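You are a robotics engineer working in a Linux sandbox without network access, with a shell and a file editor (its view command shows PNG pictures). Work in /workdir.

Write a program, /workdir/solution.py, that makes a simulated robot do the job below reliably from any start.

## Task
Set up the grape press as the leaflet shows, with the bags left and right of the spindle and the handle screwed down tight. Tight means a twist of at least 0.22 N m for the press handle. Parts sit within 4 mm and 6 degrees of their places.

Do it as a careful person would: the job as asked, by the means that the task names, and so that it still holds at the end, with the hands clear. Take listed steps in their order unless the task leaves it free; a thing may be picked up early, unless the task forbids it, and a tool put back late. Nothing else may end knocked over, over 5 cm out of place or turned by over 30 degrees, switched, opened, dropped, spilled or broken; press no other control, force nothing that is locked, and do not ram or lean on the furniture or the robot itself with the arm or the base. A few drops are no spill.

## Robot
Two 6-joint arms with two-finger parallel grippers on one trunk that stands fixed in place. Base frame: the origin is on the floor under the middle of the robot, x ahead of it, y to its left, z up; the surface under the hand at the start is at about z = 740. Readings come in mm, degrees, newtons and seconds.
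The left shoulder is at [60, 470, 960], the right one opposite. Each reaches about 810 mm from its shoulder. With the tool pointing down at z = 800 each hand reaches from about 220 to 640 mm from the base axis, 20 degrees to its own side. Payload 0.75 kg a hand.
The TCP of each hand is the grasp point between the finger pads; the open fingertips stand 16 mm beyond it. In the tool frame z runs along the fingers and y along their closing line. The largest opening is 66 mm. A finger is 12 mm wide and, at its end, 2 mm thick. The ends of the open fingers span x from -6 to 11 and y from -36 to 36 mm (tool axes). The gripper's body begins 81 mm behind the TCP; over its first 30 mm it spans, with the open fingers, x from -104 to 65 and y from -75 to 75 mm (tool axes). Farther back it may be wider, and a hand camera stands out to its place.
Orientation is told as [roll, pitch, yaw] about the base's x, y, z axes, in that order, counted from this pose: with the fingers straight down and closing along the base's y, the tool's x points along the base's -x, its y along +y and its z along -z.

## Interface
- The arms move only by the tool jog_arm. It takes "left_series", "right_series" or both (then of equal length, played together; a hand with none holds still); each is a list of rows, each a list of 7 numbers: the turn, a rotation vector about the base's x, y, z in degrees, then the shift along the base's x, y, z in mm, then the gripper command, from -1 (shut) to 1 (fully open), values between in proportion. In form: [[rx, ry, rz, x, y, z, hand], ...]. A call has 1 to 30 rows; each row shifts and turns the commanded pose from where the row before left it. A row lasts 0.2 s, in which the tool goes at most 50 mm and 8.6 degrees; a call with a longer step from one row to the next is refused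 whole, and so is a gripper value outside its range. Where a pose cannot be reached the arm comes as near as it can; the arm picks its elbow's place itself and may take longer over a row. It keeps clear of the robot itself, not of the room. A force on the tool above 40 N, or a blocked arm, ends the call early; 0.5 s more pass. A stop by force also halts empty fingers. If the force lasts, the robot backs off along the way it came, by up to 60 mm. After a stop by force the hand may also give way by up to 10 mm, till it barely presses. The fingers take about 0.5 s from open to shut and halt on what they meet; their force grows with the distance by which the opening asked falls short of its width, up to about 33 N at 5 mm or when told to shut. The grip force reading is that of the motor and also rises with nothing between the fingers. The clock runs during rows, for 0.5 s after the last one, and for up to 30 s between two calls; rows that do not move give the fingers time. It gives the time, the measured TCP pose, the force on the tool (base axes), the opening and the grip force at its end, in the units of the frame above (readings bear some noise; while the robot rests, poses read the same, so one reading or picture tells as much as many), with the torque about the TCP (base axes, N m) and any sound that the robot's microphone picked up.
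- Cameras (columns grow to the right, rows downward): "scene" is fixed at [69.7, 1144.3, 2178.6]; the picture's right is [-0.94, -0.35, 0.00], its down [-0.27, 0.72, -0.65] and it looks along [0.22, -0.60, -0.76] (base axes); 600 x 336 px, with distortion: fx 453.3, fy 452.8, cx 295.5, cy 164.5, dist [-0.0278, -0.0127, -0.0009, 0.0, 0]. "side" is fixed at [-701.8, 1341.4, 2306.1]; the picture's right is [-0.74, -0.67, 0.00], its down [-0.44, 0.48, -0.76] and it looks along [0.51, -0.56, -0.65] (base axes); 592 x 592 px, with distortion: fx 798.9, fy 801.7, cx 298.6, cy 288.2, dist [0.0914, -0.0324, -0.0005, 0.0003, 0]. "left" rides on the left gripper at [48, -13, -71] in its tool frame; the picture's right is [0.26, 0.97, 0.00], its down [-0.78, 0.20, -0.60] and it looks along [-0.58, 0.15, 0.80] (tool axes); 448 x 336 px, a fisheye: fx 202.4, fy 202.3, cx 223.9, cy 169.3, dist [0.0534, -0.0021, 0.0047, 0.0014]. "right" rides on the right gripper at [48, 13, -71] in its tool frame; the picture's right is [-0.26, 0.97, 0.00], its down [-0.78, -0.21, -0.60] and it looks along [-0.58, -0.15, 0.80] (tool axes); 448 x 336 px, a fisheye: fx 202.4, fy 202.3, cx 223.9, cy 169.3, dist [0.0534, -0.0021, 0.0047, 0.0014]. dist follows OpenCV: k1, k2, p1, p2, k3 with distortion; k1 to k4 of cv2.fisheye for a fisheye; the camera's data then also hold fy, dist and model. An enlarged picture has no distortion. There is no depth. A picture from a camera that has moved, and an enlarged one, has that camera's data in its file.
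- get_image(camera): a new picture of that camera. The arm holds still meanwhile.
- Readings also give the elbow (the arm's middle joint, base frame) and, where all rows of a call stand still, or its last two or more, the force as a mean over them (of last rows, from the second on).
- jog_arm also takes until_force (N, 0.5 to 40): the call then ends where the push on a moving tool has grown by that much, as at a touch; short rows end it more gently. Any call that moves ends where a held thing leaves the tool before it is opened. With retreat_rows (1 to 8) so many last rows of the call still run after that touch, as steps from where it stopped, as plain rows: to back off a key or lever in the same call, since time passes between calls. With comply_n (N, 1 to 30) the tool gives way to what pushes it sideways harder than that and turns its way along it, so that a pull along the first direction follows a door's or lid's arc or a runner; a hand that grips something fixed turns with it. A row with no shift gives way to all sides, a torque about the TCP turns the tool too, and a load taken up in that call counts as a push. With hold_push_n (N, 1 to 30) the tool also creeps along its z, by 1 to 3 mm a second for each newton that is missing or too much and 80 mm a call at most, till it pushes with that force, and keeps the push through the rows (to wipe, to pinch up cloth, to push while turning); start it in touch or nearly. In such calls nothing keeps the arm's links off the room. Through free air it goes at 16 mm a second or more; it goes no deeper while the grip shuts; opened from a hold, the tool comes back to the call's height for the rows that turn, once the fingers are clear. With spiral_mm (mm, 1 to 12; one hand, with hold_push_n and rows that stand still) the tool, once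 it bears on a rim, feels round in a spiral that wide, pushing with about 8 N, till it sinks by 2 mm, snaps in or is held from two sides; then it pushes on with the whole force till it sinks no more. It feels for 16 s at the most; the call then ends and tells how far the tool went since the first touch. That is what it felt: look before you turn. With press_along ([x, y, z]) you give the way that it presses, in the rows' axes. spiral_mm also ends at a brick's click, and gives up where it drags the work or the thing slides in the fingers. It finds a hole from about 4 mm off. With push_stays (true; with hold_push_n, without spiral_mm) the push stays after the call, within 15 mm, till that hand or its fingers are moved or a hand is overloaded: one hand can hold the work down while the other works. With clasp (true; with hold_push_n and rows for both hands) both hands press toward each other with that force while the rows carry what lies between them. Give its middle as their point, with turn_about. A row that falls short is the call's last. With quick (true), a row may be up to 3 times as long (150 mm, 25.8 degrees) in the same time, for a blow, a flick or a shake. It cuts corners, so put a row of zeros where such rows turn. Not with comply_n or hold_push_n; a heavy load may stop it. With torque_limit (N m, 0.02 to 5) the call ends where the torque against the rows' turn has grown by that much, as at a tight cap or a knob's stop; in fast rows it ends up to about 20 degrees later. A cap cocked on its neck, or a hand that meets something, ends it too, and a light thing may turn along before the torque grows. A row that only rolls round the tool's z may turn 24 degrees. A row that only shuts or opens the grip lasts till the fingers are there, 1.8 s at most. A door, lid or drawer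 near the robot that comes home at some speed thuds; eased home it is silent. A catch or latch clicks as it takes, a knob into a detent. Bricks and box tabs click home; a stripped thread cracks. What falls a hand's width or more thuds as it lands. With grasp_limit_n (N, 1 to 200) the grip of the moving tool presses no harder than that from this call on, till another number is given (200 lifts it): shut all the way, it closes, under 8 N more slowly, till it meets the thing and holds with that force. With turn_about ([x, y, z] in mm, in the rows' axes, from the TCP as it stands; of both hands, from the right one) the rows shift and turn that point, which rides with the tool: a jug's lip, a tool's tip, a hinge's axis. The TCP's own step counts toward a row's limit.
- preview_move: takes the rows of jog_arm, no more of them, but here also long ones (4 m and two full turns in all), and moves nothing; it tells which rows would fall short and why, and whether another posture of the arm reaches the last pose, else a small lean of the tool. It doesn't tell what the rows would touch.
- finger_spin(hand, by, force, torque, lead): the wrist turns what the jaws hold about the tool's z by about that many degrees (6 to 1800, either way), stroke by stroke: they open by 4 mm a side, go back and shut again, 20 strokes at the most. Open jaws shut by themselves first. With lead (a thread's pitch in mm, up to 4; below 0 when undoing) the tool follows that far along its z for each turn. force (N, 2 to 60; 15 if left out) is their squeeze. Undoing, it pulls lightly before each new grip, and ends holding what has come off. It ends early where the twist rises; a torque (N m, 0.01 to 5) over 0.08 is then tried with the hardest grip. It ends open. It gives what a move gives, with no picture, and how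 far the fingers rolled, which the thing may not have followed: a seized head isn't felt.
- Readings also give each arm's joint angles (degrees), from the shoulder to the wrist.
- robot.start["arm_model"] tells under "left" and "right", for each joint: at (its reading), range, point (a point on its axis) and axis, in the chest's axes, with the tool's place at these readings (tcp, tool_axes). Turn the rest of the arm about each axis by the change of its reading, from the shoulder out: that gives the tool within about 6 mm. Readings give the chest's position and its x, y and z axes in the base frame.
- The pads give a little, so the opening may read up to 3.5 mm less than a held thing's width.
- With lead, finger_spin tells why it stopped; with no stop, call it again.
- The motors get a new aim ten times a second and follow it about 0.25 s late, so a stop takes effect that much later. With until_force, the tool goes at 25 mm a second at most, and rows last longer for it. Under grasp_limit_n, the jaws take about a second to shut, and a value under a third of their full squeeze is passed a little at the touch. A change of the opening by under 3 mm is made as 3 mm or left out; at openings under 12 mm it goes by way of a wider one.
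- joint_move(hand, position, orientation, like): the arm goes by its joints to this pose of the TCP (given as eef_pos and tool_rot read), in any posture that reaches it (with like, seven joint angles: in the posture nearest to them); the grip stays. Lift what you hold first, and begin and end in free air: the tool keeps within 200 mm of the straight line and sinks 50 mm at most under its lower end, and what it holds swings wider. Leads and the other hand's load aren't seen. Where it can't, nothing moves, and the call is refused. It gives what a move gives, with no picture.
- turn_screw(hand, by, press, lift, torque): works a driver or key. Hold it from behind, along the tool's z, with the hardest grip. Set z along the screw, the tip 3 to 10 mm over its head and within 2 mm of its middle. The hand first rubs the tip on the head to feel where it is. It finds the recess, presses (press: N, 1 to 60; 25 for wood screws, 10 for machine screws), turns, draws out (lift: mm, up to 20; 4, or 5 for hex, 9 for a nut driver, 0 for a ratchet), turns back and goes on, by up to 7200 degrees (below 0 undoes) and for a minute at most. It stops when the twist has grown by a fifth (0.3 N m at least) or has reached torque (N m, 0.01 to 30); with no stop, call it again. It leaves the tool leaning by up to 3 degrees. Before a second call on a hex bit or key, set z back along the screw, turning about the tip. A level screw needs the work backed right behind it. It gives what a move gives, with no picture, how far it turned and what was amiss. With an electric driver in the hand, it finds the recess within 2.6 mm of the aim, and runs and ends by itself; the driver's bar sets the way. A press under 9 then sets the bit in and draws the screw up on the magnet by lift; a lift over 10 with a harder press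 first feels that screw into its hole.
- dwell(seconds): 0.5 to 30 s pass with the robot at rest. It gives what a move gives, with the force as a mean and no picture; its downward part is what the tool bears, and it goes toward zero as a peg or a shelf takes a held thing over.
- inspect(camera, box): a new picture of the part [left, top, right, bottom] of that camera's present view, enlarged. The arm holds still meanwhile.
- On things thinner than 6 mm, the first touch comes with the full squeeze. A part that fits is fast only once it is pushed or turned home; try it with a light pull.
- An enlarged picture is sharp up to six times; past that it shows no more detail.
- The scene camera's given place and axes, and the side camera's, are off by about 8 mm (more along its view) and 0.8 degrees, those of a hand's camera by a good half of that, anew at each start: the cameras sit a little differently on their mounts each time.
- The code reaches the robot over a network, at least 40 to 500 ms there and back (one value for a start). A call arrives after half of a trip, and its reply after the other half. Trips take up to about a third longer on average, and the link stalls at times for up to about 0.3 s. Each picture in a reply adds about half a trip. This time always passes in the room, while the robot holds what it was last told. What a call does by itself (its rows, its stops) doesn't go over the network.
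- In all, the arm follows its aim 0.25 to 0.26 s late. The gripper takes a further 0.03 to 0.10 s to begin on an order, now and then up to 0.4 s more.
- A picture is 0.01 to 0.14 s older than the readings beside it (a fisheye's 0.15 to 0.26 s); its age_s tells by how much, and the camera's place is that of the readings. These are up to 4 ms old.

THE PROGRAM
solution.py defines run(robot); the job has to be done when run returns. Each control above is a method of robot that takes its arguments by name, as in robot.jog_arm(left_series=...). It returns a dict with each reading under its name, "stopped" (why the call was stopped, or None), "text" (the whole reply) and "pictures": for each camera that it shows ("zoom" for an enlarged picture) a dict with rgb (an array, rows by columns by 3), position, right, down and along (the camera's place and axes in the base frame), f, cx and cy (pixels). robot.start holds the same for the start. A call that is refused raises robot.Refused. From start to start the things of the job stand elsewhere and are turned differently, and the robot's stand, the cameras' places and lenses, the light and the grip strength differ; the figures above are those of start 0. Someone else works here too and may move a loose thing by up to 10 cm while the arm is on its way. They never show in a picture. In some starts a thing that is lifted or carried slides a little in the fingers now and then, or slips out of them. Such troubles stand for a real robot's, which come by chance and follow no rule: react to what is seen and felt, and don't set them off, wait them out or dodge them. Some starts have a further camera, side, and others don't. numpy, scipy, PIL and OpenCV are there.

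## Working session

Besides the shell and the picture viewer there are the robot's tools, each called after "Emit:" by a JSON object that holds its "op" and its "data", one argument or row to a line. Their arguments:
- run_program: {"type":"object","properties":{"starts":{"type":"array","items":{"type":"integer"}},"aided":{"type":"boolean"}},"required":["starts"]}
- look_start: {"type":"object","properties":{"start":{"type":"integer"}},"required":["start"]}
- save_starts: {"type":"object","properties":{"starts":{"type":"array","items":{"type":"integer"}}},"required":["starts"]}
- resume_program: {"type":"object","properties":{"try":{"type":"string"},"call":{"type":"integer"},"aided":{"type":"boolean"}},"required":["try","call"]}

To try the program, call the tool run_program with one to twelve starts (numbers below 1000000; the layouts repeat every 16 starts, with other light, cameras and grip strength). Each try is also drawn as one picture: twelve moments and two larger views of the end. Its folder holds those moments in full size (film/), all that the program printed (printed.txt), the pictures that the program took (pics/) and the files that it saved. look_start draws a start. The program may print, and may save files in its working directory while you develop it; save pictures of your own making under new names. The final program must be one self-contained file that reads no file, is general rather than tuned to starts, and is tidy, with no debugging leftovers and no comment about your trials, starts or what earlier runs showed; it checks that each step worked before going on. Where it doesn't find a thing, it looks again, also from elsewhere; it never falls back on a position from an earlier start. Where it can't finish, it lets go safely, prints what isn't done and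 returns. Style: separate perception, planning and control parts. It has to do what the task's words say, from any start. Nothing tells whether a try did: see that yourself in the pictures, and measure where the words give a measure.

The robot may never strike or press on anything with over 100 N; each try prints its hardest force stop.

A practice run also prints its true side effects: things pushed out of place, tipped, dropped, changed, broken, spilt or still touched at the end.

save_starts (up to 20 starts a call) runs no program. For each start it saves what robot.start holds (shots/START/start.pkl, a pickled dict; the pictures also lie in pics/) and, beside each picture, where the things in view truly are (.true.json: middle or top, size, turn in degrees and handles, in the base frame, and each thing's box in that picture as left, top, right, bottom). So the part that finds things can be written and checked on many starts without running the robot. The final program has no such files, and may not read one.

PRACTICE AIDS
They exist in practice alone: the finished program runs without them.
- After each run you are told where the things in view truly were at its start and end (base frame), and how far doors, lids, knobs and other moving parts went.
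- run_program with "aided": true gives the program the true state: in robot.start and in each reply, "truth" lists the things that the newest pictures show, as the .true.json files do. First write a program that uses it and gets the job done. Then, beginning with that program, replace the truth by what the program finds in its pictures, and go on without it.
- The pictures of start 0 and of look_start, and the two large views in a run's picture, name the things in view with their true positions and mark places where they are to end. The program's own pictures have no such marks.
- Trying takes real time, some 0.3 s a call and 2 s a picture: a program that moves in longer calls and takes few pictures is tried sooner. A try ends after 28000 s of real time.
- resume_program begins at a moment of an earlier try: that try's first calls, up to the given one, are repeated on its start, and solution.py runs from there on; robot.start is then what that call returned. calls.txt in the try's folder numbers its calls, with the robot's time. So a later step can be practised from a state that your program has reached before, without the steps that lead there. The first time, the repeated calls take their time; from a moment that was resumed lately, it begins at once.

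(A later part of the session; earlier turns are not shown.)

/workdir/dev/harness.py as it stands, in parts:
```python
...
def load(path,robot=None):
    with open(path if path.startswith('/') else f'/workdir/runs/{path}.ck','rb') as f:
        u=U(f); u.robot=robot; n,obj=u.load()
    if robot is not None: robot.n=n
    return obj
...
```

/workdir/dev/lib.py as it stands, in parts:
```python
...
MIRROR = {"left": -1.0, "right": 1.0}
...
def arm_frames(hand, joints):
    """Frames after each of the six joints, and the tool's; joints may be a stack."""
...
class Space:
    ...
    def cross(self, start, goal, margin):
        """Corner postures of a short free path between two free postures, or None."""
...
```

```bash
cd /workdir && cat runs/026_start9/log.txt | cut -c1-200 | sed 's/  */ /g'
```

```text
 anchor right share 0.95 n 495 d [0.3 0.1 0.3] [-0.1 -0. -0.1] doubt [0.1 0.1 0.1 0.4 0.3 0.2]
 handle z 941.0 sweep -92 share 0.74 n 236 d [-0. -0.1 0.1] [-0.1 -0. 2.6] doubt [0.5 0.3 0.1 0.5 0.5 0.5]
 TRUTH [('press handle', [510.0, -150.0, 956.0], -52.0, 0)]
 anchor right share 0.95 n 498 d [ 0.4 -0. 0.3] [-0.1 -0. -0.1] doubt [0.1 0.1 0.1 0.4 0.3 0.2]
 handle z 939.7 sweep -92 share 0.70 n 221 d [-0. -0.1 0.1] [-0.1 0. 2.2] doubt [0.5 0.3 0.1 0.5 0.5 0.5]
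 TRUTH [('press handle', [510.0, -150.0, 954.0], 127.0, 0)]
k0 step -85 lag 0.8 Ft 11.3 [-9.5 -6.2 0.8] [ 0.08 -0.11 0.01] [ 0. -2.3 -0.6 0.1 0.9 0.4]
k0 step -78 lag 1.0 Ft 16.8 [-14.4 -9. -1. ] [-0.14 0.17 0.08] [ 0. -2.4 -0.3 -0. 0.6 0.7]
k0 step -71 lag 0.8 Ft 16.8 [-14.6 -9.6 -0.4] [-0.05 0.21 0. ] [ 0.2 -2.4 -0.2 -0. 0.5 0.7]
k0 step -64 lag 1.0 Ft 14.9 [-13.6 -8.6 -0.7] [-0.08 0.16 0.05] [ 0.2 -2.3 -0.3 -0.1 0.6 0.5]
k0 step -57 lag 1.2 Ft 14.0 [-13.5 -8.5 -1.1] [-0.09 0.16 0. ] [ 0.1 -2.4 -0.1 -0. 0.5 0.4]
k0 step -51 lag 0.4 Ft 10.2 [-10.6 -6.4 0.7] [-0.08 -0.1 0.03] [ 0.1 -2.2 -0.4 0.1 0.6 0.3]
k0 step -44 lag 1.2 Ft 5.4 [-6.2 -4.2 1.8] [ 0.1 -0.15 0.05] [ 0.2 -2.1 -0.4 0. 0.9 0.6]
k0 step -37 lag 1.4 Ft 10.2 [-13. -8. -1.6] [-0.06 0.2 0.03] [ 0.2 -2.3 0.1 -0. 0.4 0.3]
k0 step -30 lag 1.3 Ft 5.6 [-8.8 -6.3 -0.4] [ 0.03 -0.22 0.1 ] [ 0.2 -2.2 -0. 0.1 0.5 0.6]
k0 step -23 lag 0.6 Ft 6.2 [-12.1 -8.2 -2.1] [-0.05 0.26 0.03] [ 0.2 -2.2 -0.1 -0. 0.4 0.3]
k0 step -16 lag 1.5 Ft 4.4 [-12.3 -9.1 -2.3] [-0.08 0.19 0.04] [ 0.2 -2.1 -0.1 -0.1 0.6 0.7]
k0 step -9 lag 2.5 Ft 3.2 [-11.8 -8. -3. ] [-0.1 0.23 0.03] [ 0.3 -2. -0.2 0.1 0.8 0.4]
k0 step -3 lag 3.1 Ft 2.0 [-12.4 -8.1 -2.2] [-0.16 0.17 0.02] [ 0.4 -2. -0.1 0.1 0.7 0.5]
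k0 step 4 lag 3.8 Ft 1.1 [-10.1 -5.7 -1. ] [-0.09 0.06 0.06] [ 0.6 -2. -0.1 0.1 0.7 0.5]
k0 step 11 lag 3.1 Ft -0.3 [-7.5 -4.2 0.8] [ 0.16 -0.08 0.01] [ 0.5 -1.8 -0.4 0. 0.7 0.7]
k0 step 18 lag 4.8 Ft 1.9 [ 2.9 3.2 -1.7] [0.08 0.05 0.01] [ 0.6 -0.6 -0.8 0.2 0.9 0.2]
k0 step 25 lag 4.8 Ft 5.4 [8.7 8. 2.2] [ 0.17 -0.09 0. ] [ 0.7 -1. -0.8 0. 0.4 0.5]
k0 step 32 lag 3.2 Ft 4.6 [4.7 5.2 1.1] [0.02 0.01 0.04] [ 0.7 -1. -0.6 -0.1 0.3 0.7]
k0 step 38 lag 3.5 Ft 6.9 [6.7 6.9 2. ] [0. 0.03 0.02] [ 0.7 -0.8 -0.9 0.1 0.6 0.3]
k0 step 45 lag 5.7 Ft 7.6 [6.1 7.2 1.4] [0.07 0. 0.08] [ 0.9 -0.7 -1. 0.1 0.7 0.5]
k0 step 52 lag 4.5 Ft 10.8 [9.6 9. 2.8] [ 0.22 -0.07 0.04] [ 0.8 -0.9 -0.9 0. 0.4 0.6]
k0 step 59 lag 3.5 Ft 11.1 [8.8 8.6 3.2] [ 0.04 -0.23 0.06] [ 0.7 -0.7 -1.2 0. 0.7 0.5]
k0 step 66 lag 3.1 Ft 13.3 [9.9 9.9 2.9] [ 0.2 -0.08 0.02] [ 0.6 -0.8 -1.1 0.1 0.5 0.5]
k0 step 73 lag 2.1 Ft 13.4 [9.7 9.6 2.7] [ 0.2 -0.1 0.05] [ 0.6 -0.8 -1. -0.1 0.5 0.6]
k0 step 79 lag 2.3 Ft 13.4 [9.1 9.8 3.2] [ 0.19 -0.12 0.04] [ 0.5 -0.8 -1.2 0.1 0.5 0.2]
k0 step 86 lag 1.5 Ft 13.8 [10.5 8.9 3.3] [ 0.1 -0.23 0.04] [ 0.5 -0.6 -1.5 0.1 0.9 0.6]
k0 step 93 lag 1.5 Ft 14.3 [10.7 9.8 2.8] [ 0.05 -0.14 -0.02] [ 0.4 -0.6 -1.6 -0. 1. 0.6]
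k0 step 100 lag 0.9 Ft 11.3 [9. 7.2 1.9] [-0.05 -0.04 0.05] [ 0.3 -0.9 -0.9 -0. 0.3 0.3]
 anchor right share 0.94 n 497 d [ 0.2 -0.1 0.4] [-0.1 -0. -0.1] doubt [0.1 0.1 0.1 0.4 0.3 0.2]
 handle z 938.2 sweep -91 share 0.69 n 221 d [-0. -0. 0.] [0. 0.2 1.9] doubt [0.5 0.3 0.1 0.5 0.5 0.5]
 TRUTH [('oak stave', [338.0, 201.0, 803.0], -91.0, 0), ('oak stave', [337.0, 157.0, 803.0], -91.0, 0), ('oak stave', [335.0, 113.0, 803.0], -91.0, 0), ('oak stave', [334.0, 69.0, 803.0], -91.0, 0),
k1 step -84 lag 0.0 Ft 17.0 [([510.0, -150.0, 953.0], -54.0, 0)] [-14.7 -8.6 -2. ] [-0.01 0.2 0.01] [ 0. -2.1 -0.9 -0. 1. 0.2]
k1 step -77 lag 1.2 Ft 13.1 [([510.0, -150.0, 953.0], -59.0, 0)] [-11.5 -6.5 0.5] [-0.05 -0.1 0.06] [ 0. -2.4 -0.4 -0. 0.7 0.4]
k1 step -70 lag 0.9 Ft 16.0 [([510.0, -150.0, 953.0], -66.0, 0)] [-14.1 -8.6 -1.9] [-0.11 0.14 0.03] [ 0.2 -2.4 -0.2 -0.1 0.5 0.7]
k1 step -64 lag 0.7 Ft 14.1 [([510.0, -150.0, 953.0], -72.0, 0)] [-12.9 -8.3 -1.2] [-0.18 0.14 0.1 ] [ 0.2 -2.3 -0.3 -0.1 0.6 0.8]
k1 step -57 lag 0.7 Ft 13.2 [([510.0, -150.0, 953.0], -79.0, 0)] [-12.8 -8.9 -1.4] [-0.16 0.12 0.01] [ 0. -2.3 -0.2 0.1 0.5 0.7]
k1 step -50 lag 1.0 Ft 12.2 [([510.0, -150.0, 952.0], -86.0, 0)] [-12.8 -8.2 -1.8] [-0.21 0.07 0.04] [ 0.2 -2.4 0.1 0. 0.3 0.7]
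k1 step -43 lag 1.2 Ft 11.1 [([510.0, -150.0, 952.0], -92.0, 0)] [-12.7 -7.9 -0.5] [ 0.11 -0.06 0.06] [ 0.2 -2.3 -0.1 -0.1 0.6 0.6]
k1 step -36 lag 1.1 Ft 9.4 [([510.0, -150.0, 952.0], -99.0, 0)] [-12.2 -7.5 -2.1] [-0.04 0.2 0. ] [ 0.1 -2.2 -0.2 -0.1 0.7 0.6]
k1 step -29 lag -0.3 Ft 2.1 [([510.0, -150.0, 952.0], -107.0, 0)] [-4.1 -3.8 2.5] [ 0.03 -0.2 0.09] [-0. -2.1 -0.2 0.1 0.4 0.4]
k1 step -23 lag 0.1 Ft 5.2 [([510.0, -150.0, 952.0], -113.0, 0)] [-12.1 -9.5 -1.8] [-0.19 0.07 0.05] [ 0.1 -2.1 -0.2 0.1 0.6 0.4]
k1 step -16 lag 0.8 Ft 4.6 [([510.0, -150.0, 952.0], -120.0, 0)] [-12.7 -8.7 -3.5] [-0.07 0.19 0. ] [ 0.1 -2. -0.2 0.3 0.7 0.4]
k1 step -9 lag 0.1 Ft 1.9 [([510.0, -150.0, 952.0], -126.0, 0)] [-10.4 -7.6 -0.9] [-0.02 0.13 0.03] [ 0.1 -2. -0.1 0.2 0.6 0.3]
k1 step -2 lag 2.4 Ft 1.2 [([510.0, -150.0, 952.0], -131.0, 0)] [-10.9 -7.5 -1.3] [0.09 0.01 0.05] [ 0.3 -2. -0.1 0.2 0.7 0.6]
k1 step 5 lag -0.0 Ft -0.5 [([510.0, -150.0, 952.0], -141.0, 0)] [-9.2 -6. -0.4] [ 0.19 -0.15 0.01] [ 0.1 -2. -0.1 0.3 0.8 0.2]
k1 step 11 lag 4.1 Ft -0.2 [([510.0, -150.0, 952.0], -145.0, 0)] [-9.1 -5.1 -0. ] [ 0.05 -0.13 0.02] [ 0.5 -1.8 -0.4 0.2 0.9 0.4]
k1 step 18 lag 3.7 Ft 4.4 [([510.0, -150.0, 952.0], -153.0, 0)] [8.4 7.9 1.2] [ 0.16 -0.1 0.04] [ 0.5 -0.8 -0.9 0.1 0.5 0.3]
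k1 step 25 lag 4.6 Ft 5.8 [([510.0, -150.0, 952.0], -159.0, 0)] [8.4 8.2 1.8] [ 0.16 -0.13 -0.01] [ 0.5 -0.8 -1. 0.2 0.5 0.3]
k1 step 32 lag 4.3 Ft 6.5 [([510.0, -150.0, 952.0], -166.0, 0)] [8. 7.6 2.6] [ 0.12 -0.14 0.05] [ 0.6 -0.8 -1. 0.1 0.5 0.6]
k1 step 39 lag 3.7 Ft 8.3 [([510.0, -150.0, 952.0], -172.0, 0)] [7.7 8.3 2.3] [ 0.21 -0.09 0.01] [ 0.5 -0.6 -1.2 0.1 0.8 0.4]
k1 step 45 lag 4.3 Ft 9.0 [([510.0, -150.0, 952.0], -178.0, 0)] [8.1 8.2 3.3] [ 0.21 -0.09 0.03] [ 0.6 -0.8 -1. 0.1 0.5 0.5]
k1 step 52 lag 3.4 Ft 10.9 [([510.0, -150.0, 952.0], 176.0, 0)] [9.4 8.9 1.6] [ 0.06 -0.19 0.05] [ 0.6 -0.9 -0.7 0.1 0.2 0.6]
k1 step 59 lag 3.5 Ft 10.4 [([510.0, -150.0, 952.0], 169.0, 0)] [8.8 7.8 2.8] [ 0.08 -0.14 0.02] [ 0.6 -0.7 -1.2 0.1 0.7 0.6]
k1 step 66 lag 2.6 Ft 6.0 [([510.0, -150.0, 952.0], 162.0, 0)] [4.4 4.4 0.1] [-0.1 0.16 0.04] [ 0.6 -0.9 -0.8 0. 0.3 0.5]
k1 step 73 lag 2.6 Ft 12.9 [([510.0, -150.0, 952.0], 155.0, 0)] [9.6 9. 3.3] [ 0.07 -0.2 0.04] [ 0.6 -0.8 -0.9 -0. 0.2 0.6]
k1 step 80 lag 1.2 Ft 13.6 [([510.0, -150.0, 951.0], 147.0, 0)] [9.7 9.6 4.1] [ 0.15 -0.14 0.05] [ 0.5 -0.7 -1.1 -0. 0.6 0.4]
k1 step 86 lag 1.3 Ft 14.6 [([510.0, -150.0, 951.0], 141.0, 0)] [10.6 10. 3.6] [ 0.2 -0.07 0.05] [ 0.4 -0.8 -1. 0.1 0.4 0.6]
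k1 step 93 lag 0.5 Ft 14.1 [([510.0, -150.0, 951.0], 133.0, 0)] [10.7 9.5 4. ] [ 0.07 -0.23 0.03] [ 0.4 -0.8 -1. -0. 0.6 0.7]
k1 step 100 lag 0.7 Ft 14.8 [([510.0, -150.0, 951.0], 126.0, 0)] [11.3 10.5 3.2] [ 0.12 -0.13 0.04] [ 0.3 -1. -0.6 -0. 0. 0.3]
 anchor right share 0.94 n 497 d [ 0.5 -0.1 0.3] [-0.1 -0. -0.1] doubt [0.1 0.1 0.1 0.4 0.3 0.2]
 handle z 936.8 sweep -90 share 0.73 n 224 d [-0. -0. 0.1] [0. 0.1 1.4] doubt [0.5 0.2 0.1 0.5 0.5 0.5]
 TRUTH [('oak stave', [338.0, 201.0, 803.0], -91.0, 0), ('oak stave', [337.0, 157.0, 803.0], -91.0, 0), ('oak stave', [335.0, 113.0, 803.0], -91.0, 0), ('oak stave', [334.0, 69.0, 803.0], -91.0, 0),
k2 step -83 lag 1.1 Ft 16.3 [([510.0, -150.0, 951.0], 126.0, 0)] [-14. -8.3 -1.5] [-0.13 0.13 -0.01] [ 0.1 -2.8 0.2 -0. 0.2 0.8]
k2 step -77 lag 1.2 Ft 17.5 [([510.0, -150.0, 951.0], 120.0, 0)] [-15.5 -8.3 -0.2] [-0.19 0.14 0.03] [ 0.2 -2.5 -0.2 -0.1 0.6 0.5]
k2 step -70 lag 1.2 Ft 15.7 [([510.0, -150.0, 951.0], 114.0, 0)] [-14.1 -7.9 -1.5] [-0.09 0.12 0.03] [ 0.2 -2.4 -0.2 -0.1 0.7 0.6]
k2 step -63 lag 1.2 Ft 11.8 [([510.0, -150.0, 951.0], 107.0, 0)] [-10.9 -6.3 0.8] [0.1 0.04 0.01] [ 0.2 -2.4 -0.1 0.1 0.5 0.3]
k2 step -56 lag 0.8 Ft 13.1 [([510.0, -150.0, 951.0], 100.0, 0)] [-12.8 -8.4 -0.5] [0.05 0.07 0.03] [ 0.1 -2.4 -0.1 0. 0.6 0.2]
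k2 step -49 lag 1.8 Ft 11.3 [([510.0, -150.0, 951.0], 94.0, 0)] [-11.8 -8.4 0.7] [ 0.12 -0.14 -0.01] [ 0.2 -2.5 0.2 0.1 0.4 0.4]
k2 step -43 lag 0.7 Ft 5.3 [([510.0, -150.0, 951.0], 86.0, 0)] [-6.1 -3.3 2.2] [ 0.1 -0.14 0.01] [ 0.2 -2.3 0. 0. 0.4 0.2]
k2 step -36 lag 0.8 Ft 9.6 [([510.0, -150.0, 951.0], 80.0, 0)] [-12.8 -8.2 -1.2] [-0.1 0.17 -0.02] [ 0.2 -2.1 -0.3 0. 0.9 0.6]
k2 step -29 lag 0.4 Ft 7.3 [([510.0, -150.0, 951.0], 73.0, 0)] [-12. -8.4 -1.5] [-0.1 0.15 0.02] [ 0.2 -2.1 -0.2 -0.1 0.7 0.6]
k2 step -22 lag 0.8 Ft 5.1 [([510.0, -150.0, 951.0], 66.0, 0)] [-11.5 -9. -1.1] [-0.07 0.2 0.02] [ 0.1 -2.2 0. -0.1 0.4 0.6]
k2 step -15 lag 2.2 Ft 3.6 [([510.0, -150.0, 951.0], 60.0, 0)] [-9.6 -6.8 -1.7] [ 0.02 0.16 -0.01] [ 0.2 -2.2 -0. 0.2 0.4 0.4]
k2 step -9 lag 4.1 Ft 2.9 [([510.0, -150.0, 951.0], 54.0, 0)] [-9. -5.6 -0.5] [ 0.01 -0.24 0.05] [ 0.4 -2.2 0.1 0.3 0.4 0.3]
k2 step -2 lag 2.7 Ft 1.7 [([510.0, -150.0, 951.0], 46.0, 0)] [-11.6 -7.5 -0.7] [-0.1 0.14 0.01] [ 0.4 -2. -0.2 0.2 0.6 0.2]
k2 step 5 lag 3.7 Ft 0.9 [([510.0, -150.0, 951.0], 40.0, 0)] [-7.3 -3.9 1.5] [ 0.18 -0.16 0.03] [ 0.5 -2. -0.3 0.2 0.6 0.4]
k2 step 12 lag 2.3 Ft 0.7 [([510.0, -150.0, 950.0], 33.0, 0)] [3.5 2.5 3.3] [ 0.05 -0.23 0.04] [ 0.4 -1.8 -0.9 0.1 0.5 0.5]
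k2 step 19 lag 4.5 Ft 2.4 [([510.0, -150.0, 950.0], 28.0, 0)] [ 1.7 3.2 -0.6] [-0.08 0.22 0.01] [ 0.6 -1. -0.4 0.2 0.2 0.2]
k2 step 25 lag 9.7 Ft 5.4 [([510.0, -150.0, 950.0], 26.0, 0)] [6.4 8. 0.8] [-0.02 0.21 0.04] [ 1.1 -0.9 -0.7 0.2 0.2 0.6]
k2 step 32 lag 10.4 Ft 5.6 [([510.0, -150.0, 950.0], 22.0, 0)] [8. 7.7 1.5] [ 0.13 -0.14 0.06] [ 1.2 -0.9 -0.6 0.3 0.2 0.5]
k2 step 39 lag 16.1 Ft 8.3 [([510.0, -150.0, 950.0], 19.0, 0)] [ 7.1 10.1 1.9] [ 0.2 -0.09 0.09] [ 1.6 -0.8 -0.7 0.4 0.2 0.6]
k2 step 46 lag 20.0 Ft 9.4 [([510.0, -150.0, 950.0], 16.0, 0)] [ 9. 11.1 1.7] [ 0.18 -0.12 0.06] [ 1.9 -0.8 -0.9 0.4 0.1 0.9]
k2 step 52 lag 24.4 Ft 10.3 [([510.0, -150.0, 950.0], 13.0, 0)] [ 8.4 11.4 1.6] [-0.02 0.13 0.09] [ 2.2 -1. -0.8 0.5 -0.4 0.8]
k2 step 59 lag 29.0 Ft 14.6 [([510.0, -150.0, 950.0], 10.0, 0)] [12.5 15.8 1.5] [-0.04 -0.16 0.19] [ 2.5 -0.7 -1.2 0.9 -0.3 1.6]
k2 step 66 lag 25.6 Ft 19.3 [([511.0, -147.0, 951.0], 5.0, 1)] [14. 18.1 -0.6] [-0.04 0.03 0.53] [ 2.4 -0.7 -1.1 0.9 -0.6 3.2]
k2 step 73 lag 20.4 Ft 20.5 [([514.0, -143.0, 952.0], 3.0, 2)] [12.5 17.6 -1.2] [-0.24 0.02 0.88] [ 2.2 -0.5 -1.3 0.8 -0.5 5.3]
k2 step 80 lag 7.0 Ft 22.2 [([513.0, -135.0, 952.0], -5.0, 2)] [15.3 16.3 -0.5] [ 0.06 -0.32 0.51] [ 1.4 -0.7 -1. 0.4 -0.3 3.1]
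k2 step 86 lag 4.8 Ft 23.0 [([510.0, -128.0, 951.0], -12.0, 1)] [16.9 15.6 0.1] [ 0.02 -0.37 0.37] [ 0.6 -0.8 -1.1 0.1 -0.5 2.6]
k2 step 93 lag 3.7 Ft 21.1 [([510.0, -121.0, 950.0], -17.0, 0)] [16.4 13.3 1.8] [ 0.09 -0.39 0.41] [-0.1 -1. -0.8 -0.1 -0.5 3. ]
k2 step 100 lag 5.7 Ft 22.1 [([511.0, -117.0, 950.0], -20.0, 0)] [17.7 13.4 2.6] [-0.02 -0.55 0.66] [-0.7 -0.8 -1.1 -0.3 -0.3 4.7]
 anchor right share 0.23 n 135 d [-0.2 -0.2 -0. ] [-0. 0. -0.] doubt [0.1 0.1 0.1 0.3 0.4 0.5]
 handle z 935.6 sweep -105 share 0.34 n 100 d [1.5 0.4 0.3] [ 0.3 0. 10.9] doubt [0.6 0.4 0.3 0.8 0.8 0.9]
Traceback (most recent call last):
 File "/workdir/dev/exp.py", line 10, in session
 try: yield H.Proxy(robot)
 ^^^^^^^^^^^^^^^^^^^^
 File "solution.py", line 34, in run
 w.measure(expected); truth(robot,'')
 ~~~~~~~~~^^^^^^^^^^
 File "/workdir/dev/lib.py", line 1794, in measure
 raise Trouble("the handle is not where it should be")
lib.Trouble: the handle is not where it should be
wall 1131 cpu 6 MB 174 {'jog_arm': (108, 366), 'dwell': (5, 4), 'inspect': (10, 10), 'get_image': (56, 79)}
```

View /workdir/runs/026_start9/film.png

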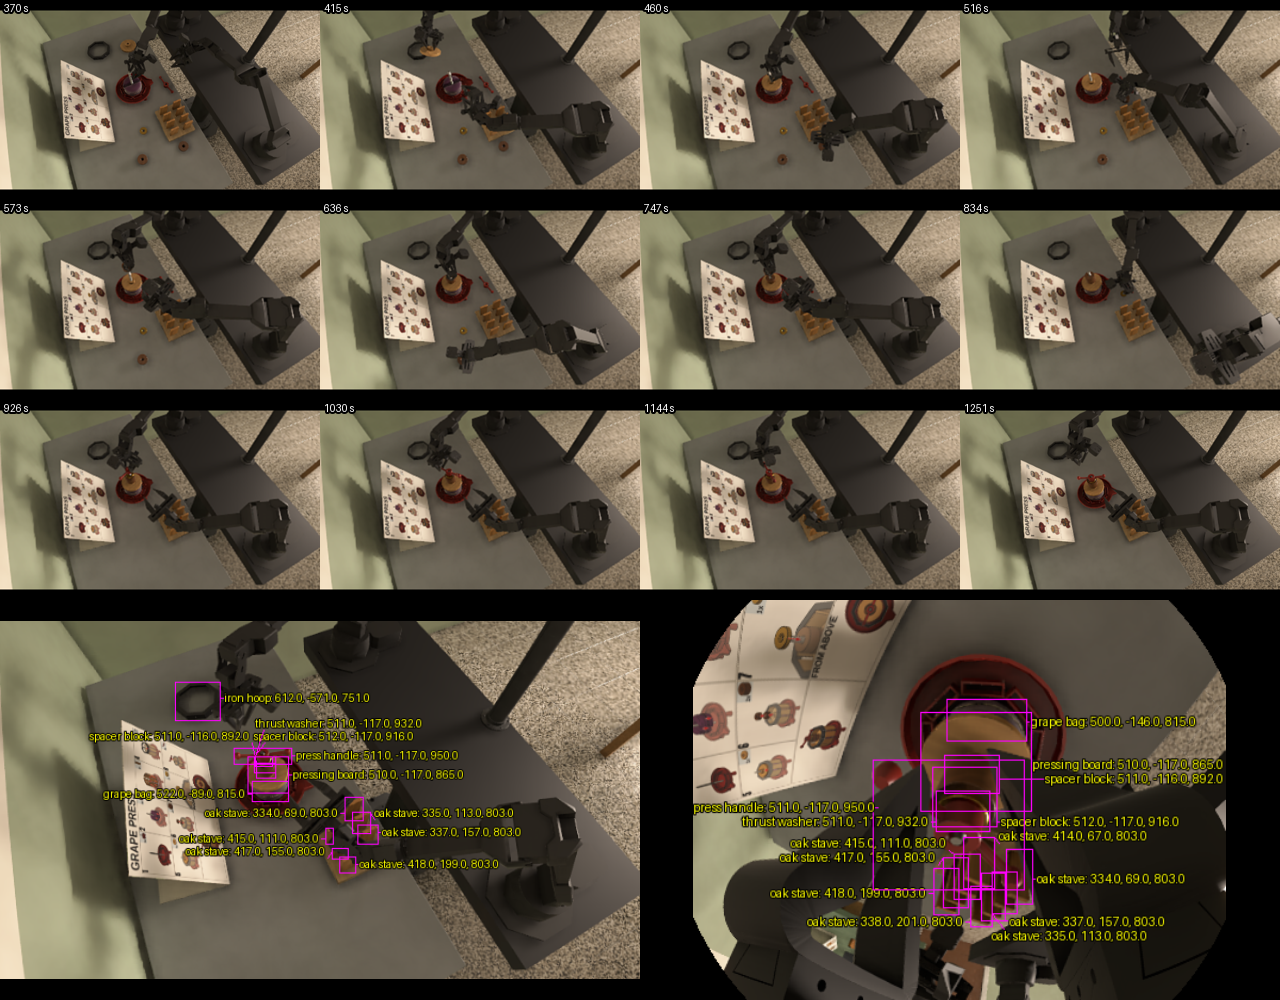

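```bash
cd /workdir && cat > /tmp/a1.py <<'EOF'
import sys; sys.path.insert(0,'/workdir/dev')
from lib import *; import pickle
np.set_printoptions(suppress=True,linewidth=200,precision=2)
rec=pickle.load(open('runs/026_start9/rec.pk','rb'))
def jac(hand,q):
    fr=arm_frames(hand,q); tcp=fr[-1][:3,3]; J=[]
    for f,ax in zip(fr,(2,1,1,0,1,0)):
        a=f[:3,ax]*(1 if ax==1 else MIRROR[hand]); J.append(np.r_[np.cross(a,tcp-f[:3,3])*1e-3,a])
    return np.array(J)
T=[];E=[]
for d in rec:
    J=jac('right',d['readings']); d['tau']=J@np.r_[d['F'],-d['M']]; d['e']=d['aim']-d['readings']; T.append(d['tau']);E.append(d['e'])
T=np.array(T);E=np.array(E)
for j in range(6):
    p=np.polyfit(T[:,j],E[:,j],1); print(j,p,np.std(E[:,j]-np.polyval(p,T[:,j])),np.std(T[:,j]))
for d in rec:
    if d['k']==2 or d['k']==1 and d['sweep']>-10: print(d['k'],'%.0f %.0f'%(d['sweep'],d['now']),[x['yaw'] for x in d['truth'] if 'handle' in x['name']],d['tau'],d['e'])
print(rec[60]['readings'])
EOF
python3 /tmp/a1.py
```

```text
0 [0.75 0.25] 0.20174788179074632 0.6832551000746303
1 [-0.53 -1.69] 0.5408700828485222 0.8806175995126155
2 [ 0.11 -0.57] 0.20847216247831965 3.635626381511577
3 [0.6  0.02] 0.12371245835949082 0.26813260694494945
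4 [0.07 0.44] 0.2897118050635013 2.6608369061283663
5 [5.54 0.34] 0.20969066178443935 0.15375255223774562
1 -9 -9 [-126.0] [-0.17  0.32  3.4  -0.09  2.44  0.02] [ 0.12 -2.   -0.14  0.22  0.58  0.35]
1 -2 -5 [-131.0] [ 0.04  0.69  3.79 -0.02  2.68  0.03] [ 0.35 -2.02 -0.09  0.18  0.74  0.64]
1 5 5 [-141.0] [ 0.28  0.42  3.11  0.06  2.39 -0.01] [ 0.13 -1.97 -0.13  0.28  0.77  0.25]
1 11 7 [-145.0] [0.63 0.12 2.73 0.29 2.16 0.03] [ 0.54 -1.82 -0.45  0.16  0.89  0.44]
1 18 15 [-153.0] [ 0.61 -0.45 -3.1   0.16 -2.12  0.02] [ 0.51 -0.81 -0.89  0.14  0.49  0.3 ]
1 25 20 [-159.0] [ 0.73 -0.74 -3.32  0.19 -2.16 -0.02] [ 0.55 -0.76 -1.02  0.22  0.48  0.31]
1 32 28 [-166.0] [ 0.5  -1.18 -3.42  0.17 -2.07  0.04] [ 0.56 -0.78 -1.04  0.12  0.47  0.64]
1 39 35 [-172.0] [ 0.88 -1.01 -3.33  0.18 -2.08 -0.02] [ 0.55 -0.64 -1.21  0.14  0.81  0.39]
1 45 41 [-178.0] [ 0.66 -1.54 -3.7   0.11 -2.17  0.01] [ 0.64 -0.79 -1.04  0.07  0.5   0.51]
1 52 49 [176.0] [ 0.46 -0.68 -3.46  0.23 -2.41  0.06] [ 0.6  -0.92 -0.75  0.08  0.23  0.58]
1 59 56 [169.0] [ 0.21 -1.35 -3.58  0.07 -2.25  0.02] [ 0.63 -0.66 -1.21  0.12  0.71  0.59]
1 66 63 [162.0] [ 0.27 -0.26 -1.67  0.07 -1.41  0.04] [ 0.61 -0.92 -0.82  0.02  0.27  0.48]
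1 73 70 [155.0] [ 0.36 -1.61 -3.93  0.18 -2.5   0.05] [ 0.56 -0.79 -0.94 -0.02  0.25  0.56]
1 80 78 [147.0] [ 0.55 -2.06 -4.25  0.15 -2.62  0.04] [ 0.46 -0.73 -1.14 -0.04  0.65  0.37]
1 86 85 [141.0] [ 0.39 -1.84 -4.25  0.01 -2.81  0.02] [ 0.39 -0.83 -1.01  0.05  0.41  0.59]
1 93 93 [133.0] [ 0.17 -2.04 -4.23  0.12 -2.74  0.04] [ 0.35 -0.84 -1.01 -0.02  0.56  0.72]
1 100 99 [126.0] [ 0.38 -1.65 -4.14  0.1  -2.97  0.03] [ 0.3  -1.03 -0.55 -0.01  0.02  0.32]
2 -83 -84 [126.0] [ 0.07  0.71  3.97  0.05  3.07 -0.  ] [ 0.09 -2.77  0.18 -0.05  0.19  0.78]
2 -77 -78 [120.0] [ 0.47 -0.05  3.86  0.25  3.23  0.05] [ 0.21 -2.46 -0.19 -0.07  0.63  0.51]
2 -70 -71 [114.0] [0.28 0.71 4.11 0.11 3.07 0.03] [ 0.19 -2.4  -0.22 -0.07  0.7   0.64]
2 -63 -64 [107.0] [ 0.16 -0.38  2.72 -0.05  2.45 -0.01] [ 0.16 -2.43 -0.09  0.06  0.55  0.34]
2 -56 -57 [100.0] [-0.25  0.27  3.8  -0.16  2.98  0.01] [ 0.14 -2.35 -0.15  0.05  0.59  0.16]
2 -49 -51 [94.0] [-0.45 -0.16  3.44 -0.2   2.98 -0.01] [ 0.17 -2.46  0.16  0.08  0.44  0.37]
2 -43 -43 [86.0] [ 0.24 -0.96  1.13  0.08  1.44  0.01] [ 0.17 -2.33  0.    0.01  0.43  0.17]
2 -36 -37 [80.0] [ 0.04  0.45  3.97 -0.01  2.82 -0.02] [ 0.18 -2.09 -0.33  0.01  0.86  0.56]
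2 -29 -29 [73.0] [-0.24  0.61  3.97 -0.08  2.74  0.02] [ 0.21 -2.14 -0.2  -0.07  0.65  0.63]
2 -22 -23 [66.0] [-0.58  0.37  3.81 -0.24  2.69  0.01] [ 0.14 -2.2   0.02 -0.09  0.44  0.55]
2 -15 -18 [60.0] [-0.11  0.76  3.4  -0.13  2.25 -0.03] [ 0.19 -2.18 -0.01  0.22  0.39  0.36]
2 -9 -13 [54.0] [0.21 0.47 3.04 0.24 2.29 0.07] [ 0.44 -2.23  0.09  0.29  0.42  0.33]
2 -2 -5 [46.0] [0.29 0.2  3.55 0.13 2.55 0.01] [ 0.38 -2.04 -0.2   0.17  0.59  0.21]
2 5 1 [40.0] [ 0.53 -0.52  1.81  0.17  1.78  0.02] [ 0.48 -1.99 -0.28  0.16  0.62  0.37]
2 12 9 [33.0] [-0.08 -1.46 -1.97  0.08 -0.76  0.06] [ 0.37 -1.78 -0.85  0.1   0.51  0.5 ]
2 19 14 [28.0] [ 0.78  0.08 -0.85  0.22 -0.85  0.  ] [ 0.57 -1.04 -0.38  0.21  0.21  0.15]
2 25 16 [26.0] [ 1.27 -0.62 -2.94  0.35 -2.16  0.02] [ 1.06 -0.87 -0.7   0.18  0.17  0.6 ]
2 32 22 [22.0] [ 0.6  -0.61 -3.05  0.2  -2.03  0.05] [ 1.16 -0.93 -0.56  0.31  0.24  0.54]
2 39 23 [19.0] [ 1.84 -0.82 -3.35  0.57 -2.2   0.06] [ 1.57 -0.82 -0.72  0.42  0.2   0.57]
2 46 26 [16.0] [ 1.69 -0.73 -3.78  0.52 -2.59  0.04] [ 1.9  -0.83 -0.93  0.43  0.14  0.91]
2 52 28 [13.0] [ 1.99 -1.01 -3.96  0.65 -2.86  0.08] [ 2.23 -0.97 -0.77  0.53 -0.37  0.77]
2 59 30 [10.0] [ 2.46 -0.78 -5.1   1.02 -3.8   0.21] [ 2.54 -0.75 -1.19  0.89 -0.27  1.64]
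2 66 40 [5.0] [ 2.56  0.19 -5.09  1.11 -4.38  0.53] [ 2.41 -0.71 -1.07  0.87 -0.64  3.21]
2 73 52 [3.0] [ 2.45  0.42 -4.58  1.4  -4.18  0.9 ] [ 2.22 -0.49 -1.25  0.82 -0.55  5.27]
2 80 73 [-5.0] [ 1.13  0.49 -4.59  0.73 -4.04  0.52] [ 1.35 -0.68 -1.02  0.42 -0.31  3.15]
2 86 82 [-12.0] [ 0.23  0.14 -4.87  0.42 -4.22  0.4 ] [ 0.56 -0.77 -1.07  0.12 -0.45  2.65]
2 93 89 [-17.0] [-0.75 -0.74 -4.85  0.05 -3.85  0.43] [-0.14 -0.97 -0.77 -0.15 -0.54  2.97]
2 100 94 [-20.0] [-1.53 -1.16 -5.21  0.08 -4.03  0.71] [-0.74 -0.8  -1.06 -0.34 -0.31  4.73]
[ 31.61  28.    70.38   0.31  70.07 -58.98]
```

```bash
cd /workdir && for s in 16 19; do echo "#### $s"; grep -n -A45 '^== 11' runs/025_start$s/printed.txt | grep -v -e anchor -e '   down' | sed 's/doubt.*//; s/  */ /g' | cut -c1-150 | head -36; done; grep -c . /dev/null; for s in 16 17 18 19 20 22 23 24 27 28 30 31; do echo "## $s"; grep -e 'Trying again' -e SOUND -e GIVEUP runs/025_start$s/printed.txt | sort | uniq -c | cut -c1-130; done
```

```text
#### 16
419:== 11
420-board call 1004 right tilt 35 w 40 drop 0 cost 1.0 True
421- close board share 0.75 n 255 d [ 0.6 1.1 -1.5] [ 0. 0.1 -0.7] 
422- close board share 0.78 n 252 d [-0.2 -0.1 0.1] [-0. 0. -0.8] 
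423- at grasp [0.7 0.1 0.1]
424- shut 37.8 22.7 for 40 [ 0.9 0. -0.3]
427- held board share 0.82 n 475 d [-0.8 -0.5 -0.5] [-0. -0.1 -0.2] 
428- far 1 [ -4.6 -2.8 -10.7] [-0.15 1.91 -5.28 0.02 2.03 0.16] [-1. 1. -1. 1. 1. -1.] [-0.13 3. -3. -0.15 3. 0.57]
429- far 2 [ -3.4 -1.6 -10.4] [-0.14 -0.42 -0.6 0.1 -0.57 -0.24] [-1. 1. -1. 1. 1. -1.] [-0.2 2.81 -3. -0.1 2.74 0.47]
430- far 3 [ -2.5 -2.1 -11.2] [-0.09 1.31 -4.3 0.11 1.9 0.17] [-1. -1. -1. 1. -1. -1.] [-0.24 3. -3. -0.05 3. 0.54]
431- far 0 [ -1.4 -2.8 -11.8] [ 0.14 0. -3.09 -0.28 1.23 0.11] [-1. -1. -1. 1. -1. -1.] [-0.18 3. -3. -0.16 3. 0.59]
432- far 1 [ -2. -3.3 -12.2] [-0.05 0.6 -2.95 0.35 0.87 -0.19] [ 1. 1. -1. -1. 1. 1.] [-0.2 3. -3. -0.03 3. 0.51]
436- held board share 0.81 n 467 d [1.6 2.5 0.2] [ 6.2 -3.6 0.1] 
437-Trying again: the board has slid in the fingers.
440- held board share 0.82 n 483 d [ 0.2 0.6 -0.5] [ 1.5 -1.7 0. ] 
441- far 0 [-25.2 -23.9 -11.5] [-0.42 2.78 -5.32 0.34 2.48 -0.38] [-1. 1. -1. 1. 1. -1.] [-0.06 0.38 -0.73 0.05 0.34 -0.05]
442- far 1 [-23.7 -22.7 -11.4] [-0.33 1.83 -3.5 0.14 1.77 -0.17] [-1. 1. -1. 1. -1. -1.] [-0.1 0.64 -1.23 0.07 0.59 -0.08]
443- far 2 [-23.1 -22.1 -11.6] [-0.32 1.99 -3.92 0.15 2.27 -0.17] [-1. 1. -1. 1. 1. -1.] [-0.15 0.93 -1.81 0.09 0.93 -0.1 ]
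444- far 3 [-22.8 -23.4 -11.7] [-0.23 1.86 -3.63 0.14 1.87 -0.1 ] [-1. 1. -1. 1. 1. -1.] [-0.18 1.2 -2.33 0.11 1.2 -0.12]
445- far 0 [-20.2 -21.1 -8.5] [-0.19 -0.37 1.18 0.12 -0.48 0.03] [-1. 1. -1. 1. -1. -1.] [-0.21 1.14 -2.14 0.13 1.12 -0.11]
446- far 1 [-21.5 -23.3 -9.1] [-0.04 2.8 -5.15 -0.18 2.9 0.14] [-1. -1. 1. 1. -1. -1.] [-0.22 1.57 -2.92 0.1 1.56 -0.09]
450- held board share 0.86 n 494 d [0.1 0. 0.4] [ 0.5 -0.5 0.1] 
451- far 0 [-20.3 -24. -9.6] [ 0.04 2.12 -3.93 -0.07 2.47 0.06] [-1. 1. -1. 1. 1. -1.] [-0.21 1.89 -3. 0.09 1.93 -0.08]
452- far 1 [-21.4 -25. -14. ] [ 0.03 1.24 -2.83 -0.08 1.35 0.06] [-1. 1. -1. 1. 1. -1.] [-0.21 2.06 -3. 0.08 2.12 -0.07]
453- far 2 [-22.9 -26.7 -18.5] [-0. 1.15 -3.31 0.02 1.08 0.04] [-1. 1. -1. 1. 1. -1.] [-0.21 2.21 -3. 0.08 2.26 -0.07]
454- peck IN [-22.9 -26.7 -15. ] [-21.4 -25.2 -15.5]
455- far 0 [-0.9 -1.4 7. ] [-0. -0.06 1.51 0.05 -1.68 0.04] [-1. -1. 1. -1. -1. 1.] [-0.21 2.17 -1.94 0.12 1.08 -0.04]
459- far 0 [ 1.3 3.1 12.6] [-0.02 0. 0.89 -0.25 -0.36 0.06] [ 1. -1. 1. -1. -1. 1.] [-0.19 2.17 -2.03 0.18 0.9 -0.21]
460- far 1 [ 1.9 3.9 12.2] [-0.03 0. 0.44 -0.19 0.33 0.1 ] [ 1. -1. 1. -1. -1. 1.] [-0.2 2.17 -1.86 0.11 1.03 -0.17]
461- far 2 [ 2. 4.1 12. ] [-0.08 0.59 0.75 -0.06 0.11 -0.11] [ 1. 1. 1. -1. 1. 1.] [-0.23 2.4 -1.57 0.09 1.07 -0.22]
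462- far 3 [ 2.6 4.7 11.5] [-0.1 0. 0.87 0.03 0.27 -0.07] [-1. 1. 1. -1. -1. 1.] [-0.27 2.4 -1.23 0.1 1.18 -0.24]
463- far 4 [ 2.6 4.5 11.5] [-0.11 0.68 0.39 0.12 0.66 -0.33] [-1. 1. -1. -1. 1. 1.] [-0.32 2.67 -1.07 0.15 1.44 -0.37]
464-Trying again: the right hand is held up by something.
#### 19
392:== 11
393-board call 890 right tilt 35 w 40 drop 0 cost 1.0 True
394- close board share 0.76 n 260 d [ 0. -0.1 -3.4] [ 0.1 0.2 -0.1] 
395- close board share 0.75 n 241 d [ 0. -0.2 -0.3] [-0.1 0.1 0. ] 
396- at grasp [-1. 0.6 -0.5]
397- shut 38.4 32.7 for 40 [-0.7 0.3 -0.4]
400- held board share 0.82 n 476 d [-1.1 0.4 0.1] [-0.2 -0.2 0.1] 
401- far 2 [ 3.5 1.2 16.1] [0.11 0.93 0.41 0.04 1.1 0.01] [ 1. -1. 1. -1. -1. 1.] [-0.09 -2.61 3. -0.07 -2.67 -0.21]
402- far 3 [ 2.5 -1.3 12.1] [ 0.08 -0.14 2.2 0.43 -0.73 -0.02] [ 1. 1. 1. -1. 1. 1.] [-0.06 -2.67 3. 0.1 -2.96 -0.22]
403- far 0 [1.8 0.6 6.6] [0.06 0. 0.79 0.02 0.02 0.06] [1. 1. 1. 1. 1. 1.] [ 0.01 -2.5 3. 0.1 -2.36 -0.14]
404- far 1 [ 1.1 -0. -12.2] [ 0.05 -0. -1.87 0.02 1.44 0.06] [1. 1. 1. 1. 1. 1.] [ 0.03 -2.5 2.24 0.11 -1.77 -0.11]
408- held board share 0.81 n 452 d [0.1 0.2 0.1] [ 0. -0. -0.] 
409- far 0 [ 1. 2. 16.4] [ 0.05 -0. 4.08 -0.34 -1.86 0.13] [ 1. 1. -1. 1. 1. 1.] [ 0.05 -2.5 3. 0.01 -2.33 -0.07]
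410- far 1 [2.2 1.4 6.2] [ 0.02 -0. 1.47 0.05 -0.15 0.15] [ 1. 1. 1. -1. -1. 1.] [ 0.06 -2.5 3. 0.04 -2.44 0.04]
411- far 2 [ 2.5 1.8 11.5] [-0.02 -0.22 2.1 0.14 -0.43 0.11] [ 1. -1. 1. -1. -1. 1.] [ 0.06 -2.59 3. 0.1 -2.61 0.08]
412- far 3 [ 3.1 2.4 15.2] [-0.02 0. 1.5 0.17 0.25 0.04] [ 1. -1. 1. -1. -1. 1.] [ 0.05 -2.59 3. 0.16 -2.54 0.09]
413- far 4 [ 2.9 3.4 16.6] [-0.03 0. 2.15 -0.03 -0.03 -0.16] [ 1. -1. 1. 1. -1. 1.] [ 0.04 -2.59 3. 0.15 -2.54 0.05]
414-Trying again: the right hand is held up by something.
417- held board share 0.83 n 479 d [-0.7 -0. -0.4] [ 0. -0.1 -0.8] 
418- far 0 [-3.5 -1.7 -7.1] [-0.07 -1.55 2.18 -0.19 -1.16 0.29] [-1. 1. 1. 1. -1. -1.] [-0.04 -0.96 1.35 -0.12 -0.72 0.18]
419- far 1 [-2.9 -3.2 5.9] [-0.06 -1.62 4.57 0.09 -2.68 0.29] [-1. -1. 1. -1. -1. 1.] [-0.08 -2.07 3. -0.05 -2.54 0.38]
420- far 0 [ 0.5 0.8 20.7] [-0.02 -0.17 3.61 -0.02 -0.77 -0.08] [-1. -1. 1. 1. -1. 1.] [-0.1 -2.93 3. 0.08 -3. 0.28]
421- far 1 [-0.1 1.7 15.2] [ 0.03 -0.13 2.62 -0.42 -0.19 0.24] [-1. 1. 1. 1. 1. 1.] [-0.09 -2.98 3. -0.06 -3. 0.35]
422- far 2 [ 0.3 0.1 16.3] [ 0.03 -0.87 4.38 -0.13 -1.42 0.34] [-1. 1. 1. -1. 1. 1.] [-0.08 -3. 3. -0.1 -3. 0.46]
426- held board share 0.84 n 474 d [0.1 0. 0.4] [ 0.1 -0.1 0. ] 
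427- far 0 [-0.4 -1.4 7.3] [ 0.02 -0.12 1.5 0.09 -0.48 -0. ] [-1. 1. 1. 1. 1. -1.] [-0.05 -3. 3. 0.1 -2.79 0.21]
428- far 1 [ 0.4 1.4 16. ] [ 0.02 -0.68 3.89 -0.32 -1.12 0.3 ] [-1. 1. 1. 1. -1. -1.] [-0.04 -3. 3. -0. -3. 0.3 ]
429- far 2 [ 2.1 0.2 16.9] [ 0.03 -0.99 4.59 0.19 -1.41 0.11] [-1. 1. 1. -1. 1. 1.] [-0.03 -3. 3. 0.05 -3. 0.33]
430- far 3 [ 1.4 0.9 17.6] [ 0.03 -1.91 6.58 -0.11 -2.51 0.2 ] [-1. 1. 1. 1. 1. 1.] [-0.02 -3. 3. 0.02 -3. 0.39]
431- far 4 [ 0.6 1.2 17.2] [ 0.02 -1.03 4.77 -0.22 -1.61 0.08] [-1. 1. 1. 1. 1. -1.] [-0.01 -3. 3. -0.04 -3. 0.41]
432-Trying again: the right hand is held up by something.
435- held board share 0.82 n 476 d [0.1 0.1 0.1] [-0. 0. 0.4] 
436- far 1 [ 2.6 -0. 6.5] [ 0.04 -3.57 8.1 0.38 -3.49 -0.14] [-1. -1. 1. -1. -1. 1.] [ 0.04 -3. 3. 0.18 -3. 0.02]
437- far 2 [ 3.2 1.5 13. ] [ 0.04 -3. 7.88 0.19 -2.91 -0.13] [-1. -1. 1. 1. -1. 1.] [ 0.05 -3. 3. 0.25 -3. -0.03]
0
## 16
      1 GIVEUP the board does not get into its place
      1 Trying again: the board has slid in the fingers.
      1 Trying again: the board is not where it was put.
      1 Trying again: the board is not where it was.
      8 Trying again: the fingers did not shut on the board.
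      3 Trying again: the right hand is held up by something.
## 17
      1 GIVEUP the hoop does not get into its place
      1 Trying again: the right arm stopped: stopped in row 5 (right hand): the held thing left the tool; the commanded pose is no
      6 Trying again: the right hand is held up by something.
## 18
      1 GIVEUP there is nowhere to put the hoop
      1 Trying again: the hoop has slid in the fingers.
      1 Trying again: the hoop is not where it was.
      1 Trying again: the right arm stopped: stopped in row 3 (right hand): the force on the tool passed its limit at 41 N (the re
## 19
      1 GIVEUP the board does not get into its place
      1 Trying again: the bag is not where it was.
      8 Trying again: the board is not where it was.
      1 Trying again: the right arm stopped: stopped in row 24 (right hand): the held thing left the tool; the commanded pose is n
      3 Trying again: the right hand is held up by something.
      1 Trying again: the stave is not where it was.
## 20
      1 GIVEUP the hoop does not get into its place
      1 Trying again: the hoop has slid in the fingers.
      6 Trying again: the right hand is held up by something.
## 22
      1 GIVEUP the bag does not get into its place
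     10 Trying again: the right arm finds no free way.
      1 Trying again: the right arm stopped: stopped in row 2 (right hand): the force on the tool passed its limit at 40 N (the re
      1 Trying again: the right hand is held up by something.
## 23
      1 GIVEUP there is nowhere to put the hoop
      1 Trying again: the hoop has slid in the fingers.
      1 Trying again: the right arm stopped: stopped in row 11 (right hand): the arm was blocked (hand on something outside); the 
      2 Trying again: the right hand is held up by something.
## 24
      1 GIVEUP the hoop does not get into its place
      1 Trying again: the right arm stopped: stopped in row 5 (right hand): the held thing left the tool; the commanded pose is no
      6 Trying again: the right hand is held up by something.
      1 Trying again: the stave has slid in the fingers.
## 27
      1 GIVEUP the bag does not get into its place
      9 Trying again: the right arm finds no free way back.
      2 Trying again: the right arm finds no free way.
      1 Trying again: the right arm stopped: stopped in row 3 (right hand): the force on the tool passed its limit at 40 N (the re
## 28
      1 GIVEUP there is nowhere to put the hoop
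      1 Trying again: the hoop does not go in.
      3 Trying again: the hoop has slid in the fingers.
      1 Trying again: the right arm stopped: stopped in row 5 (right hand): the held thing left the tool; the commanded pose is no
      2 Trying again: the stave has slid in the fingers.
## 30
      1 GIVEUP the hoop does not get into its place
      1 Trying again: the bag has slid in the fingers.
      7 Trying again: the fingers did not shut on the bag.
      2 Trying again: the hoop has slid in the fingers.
      3 Trying again: the left hand is held up by something.
      1 Trying again: the right arm stopped: stopped in row 6 (right hand): the force on the tool passed its limit at 40 N (the re
      2 Trying again: the right hand is held up by something.
## 31
      1 GIVEUP the hoop does not get into its place
      6 Trying again: the right hand is held up by something.
```

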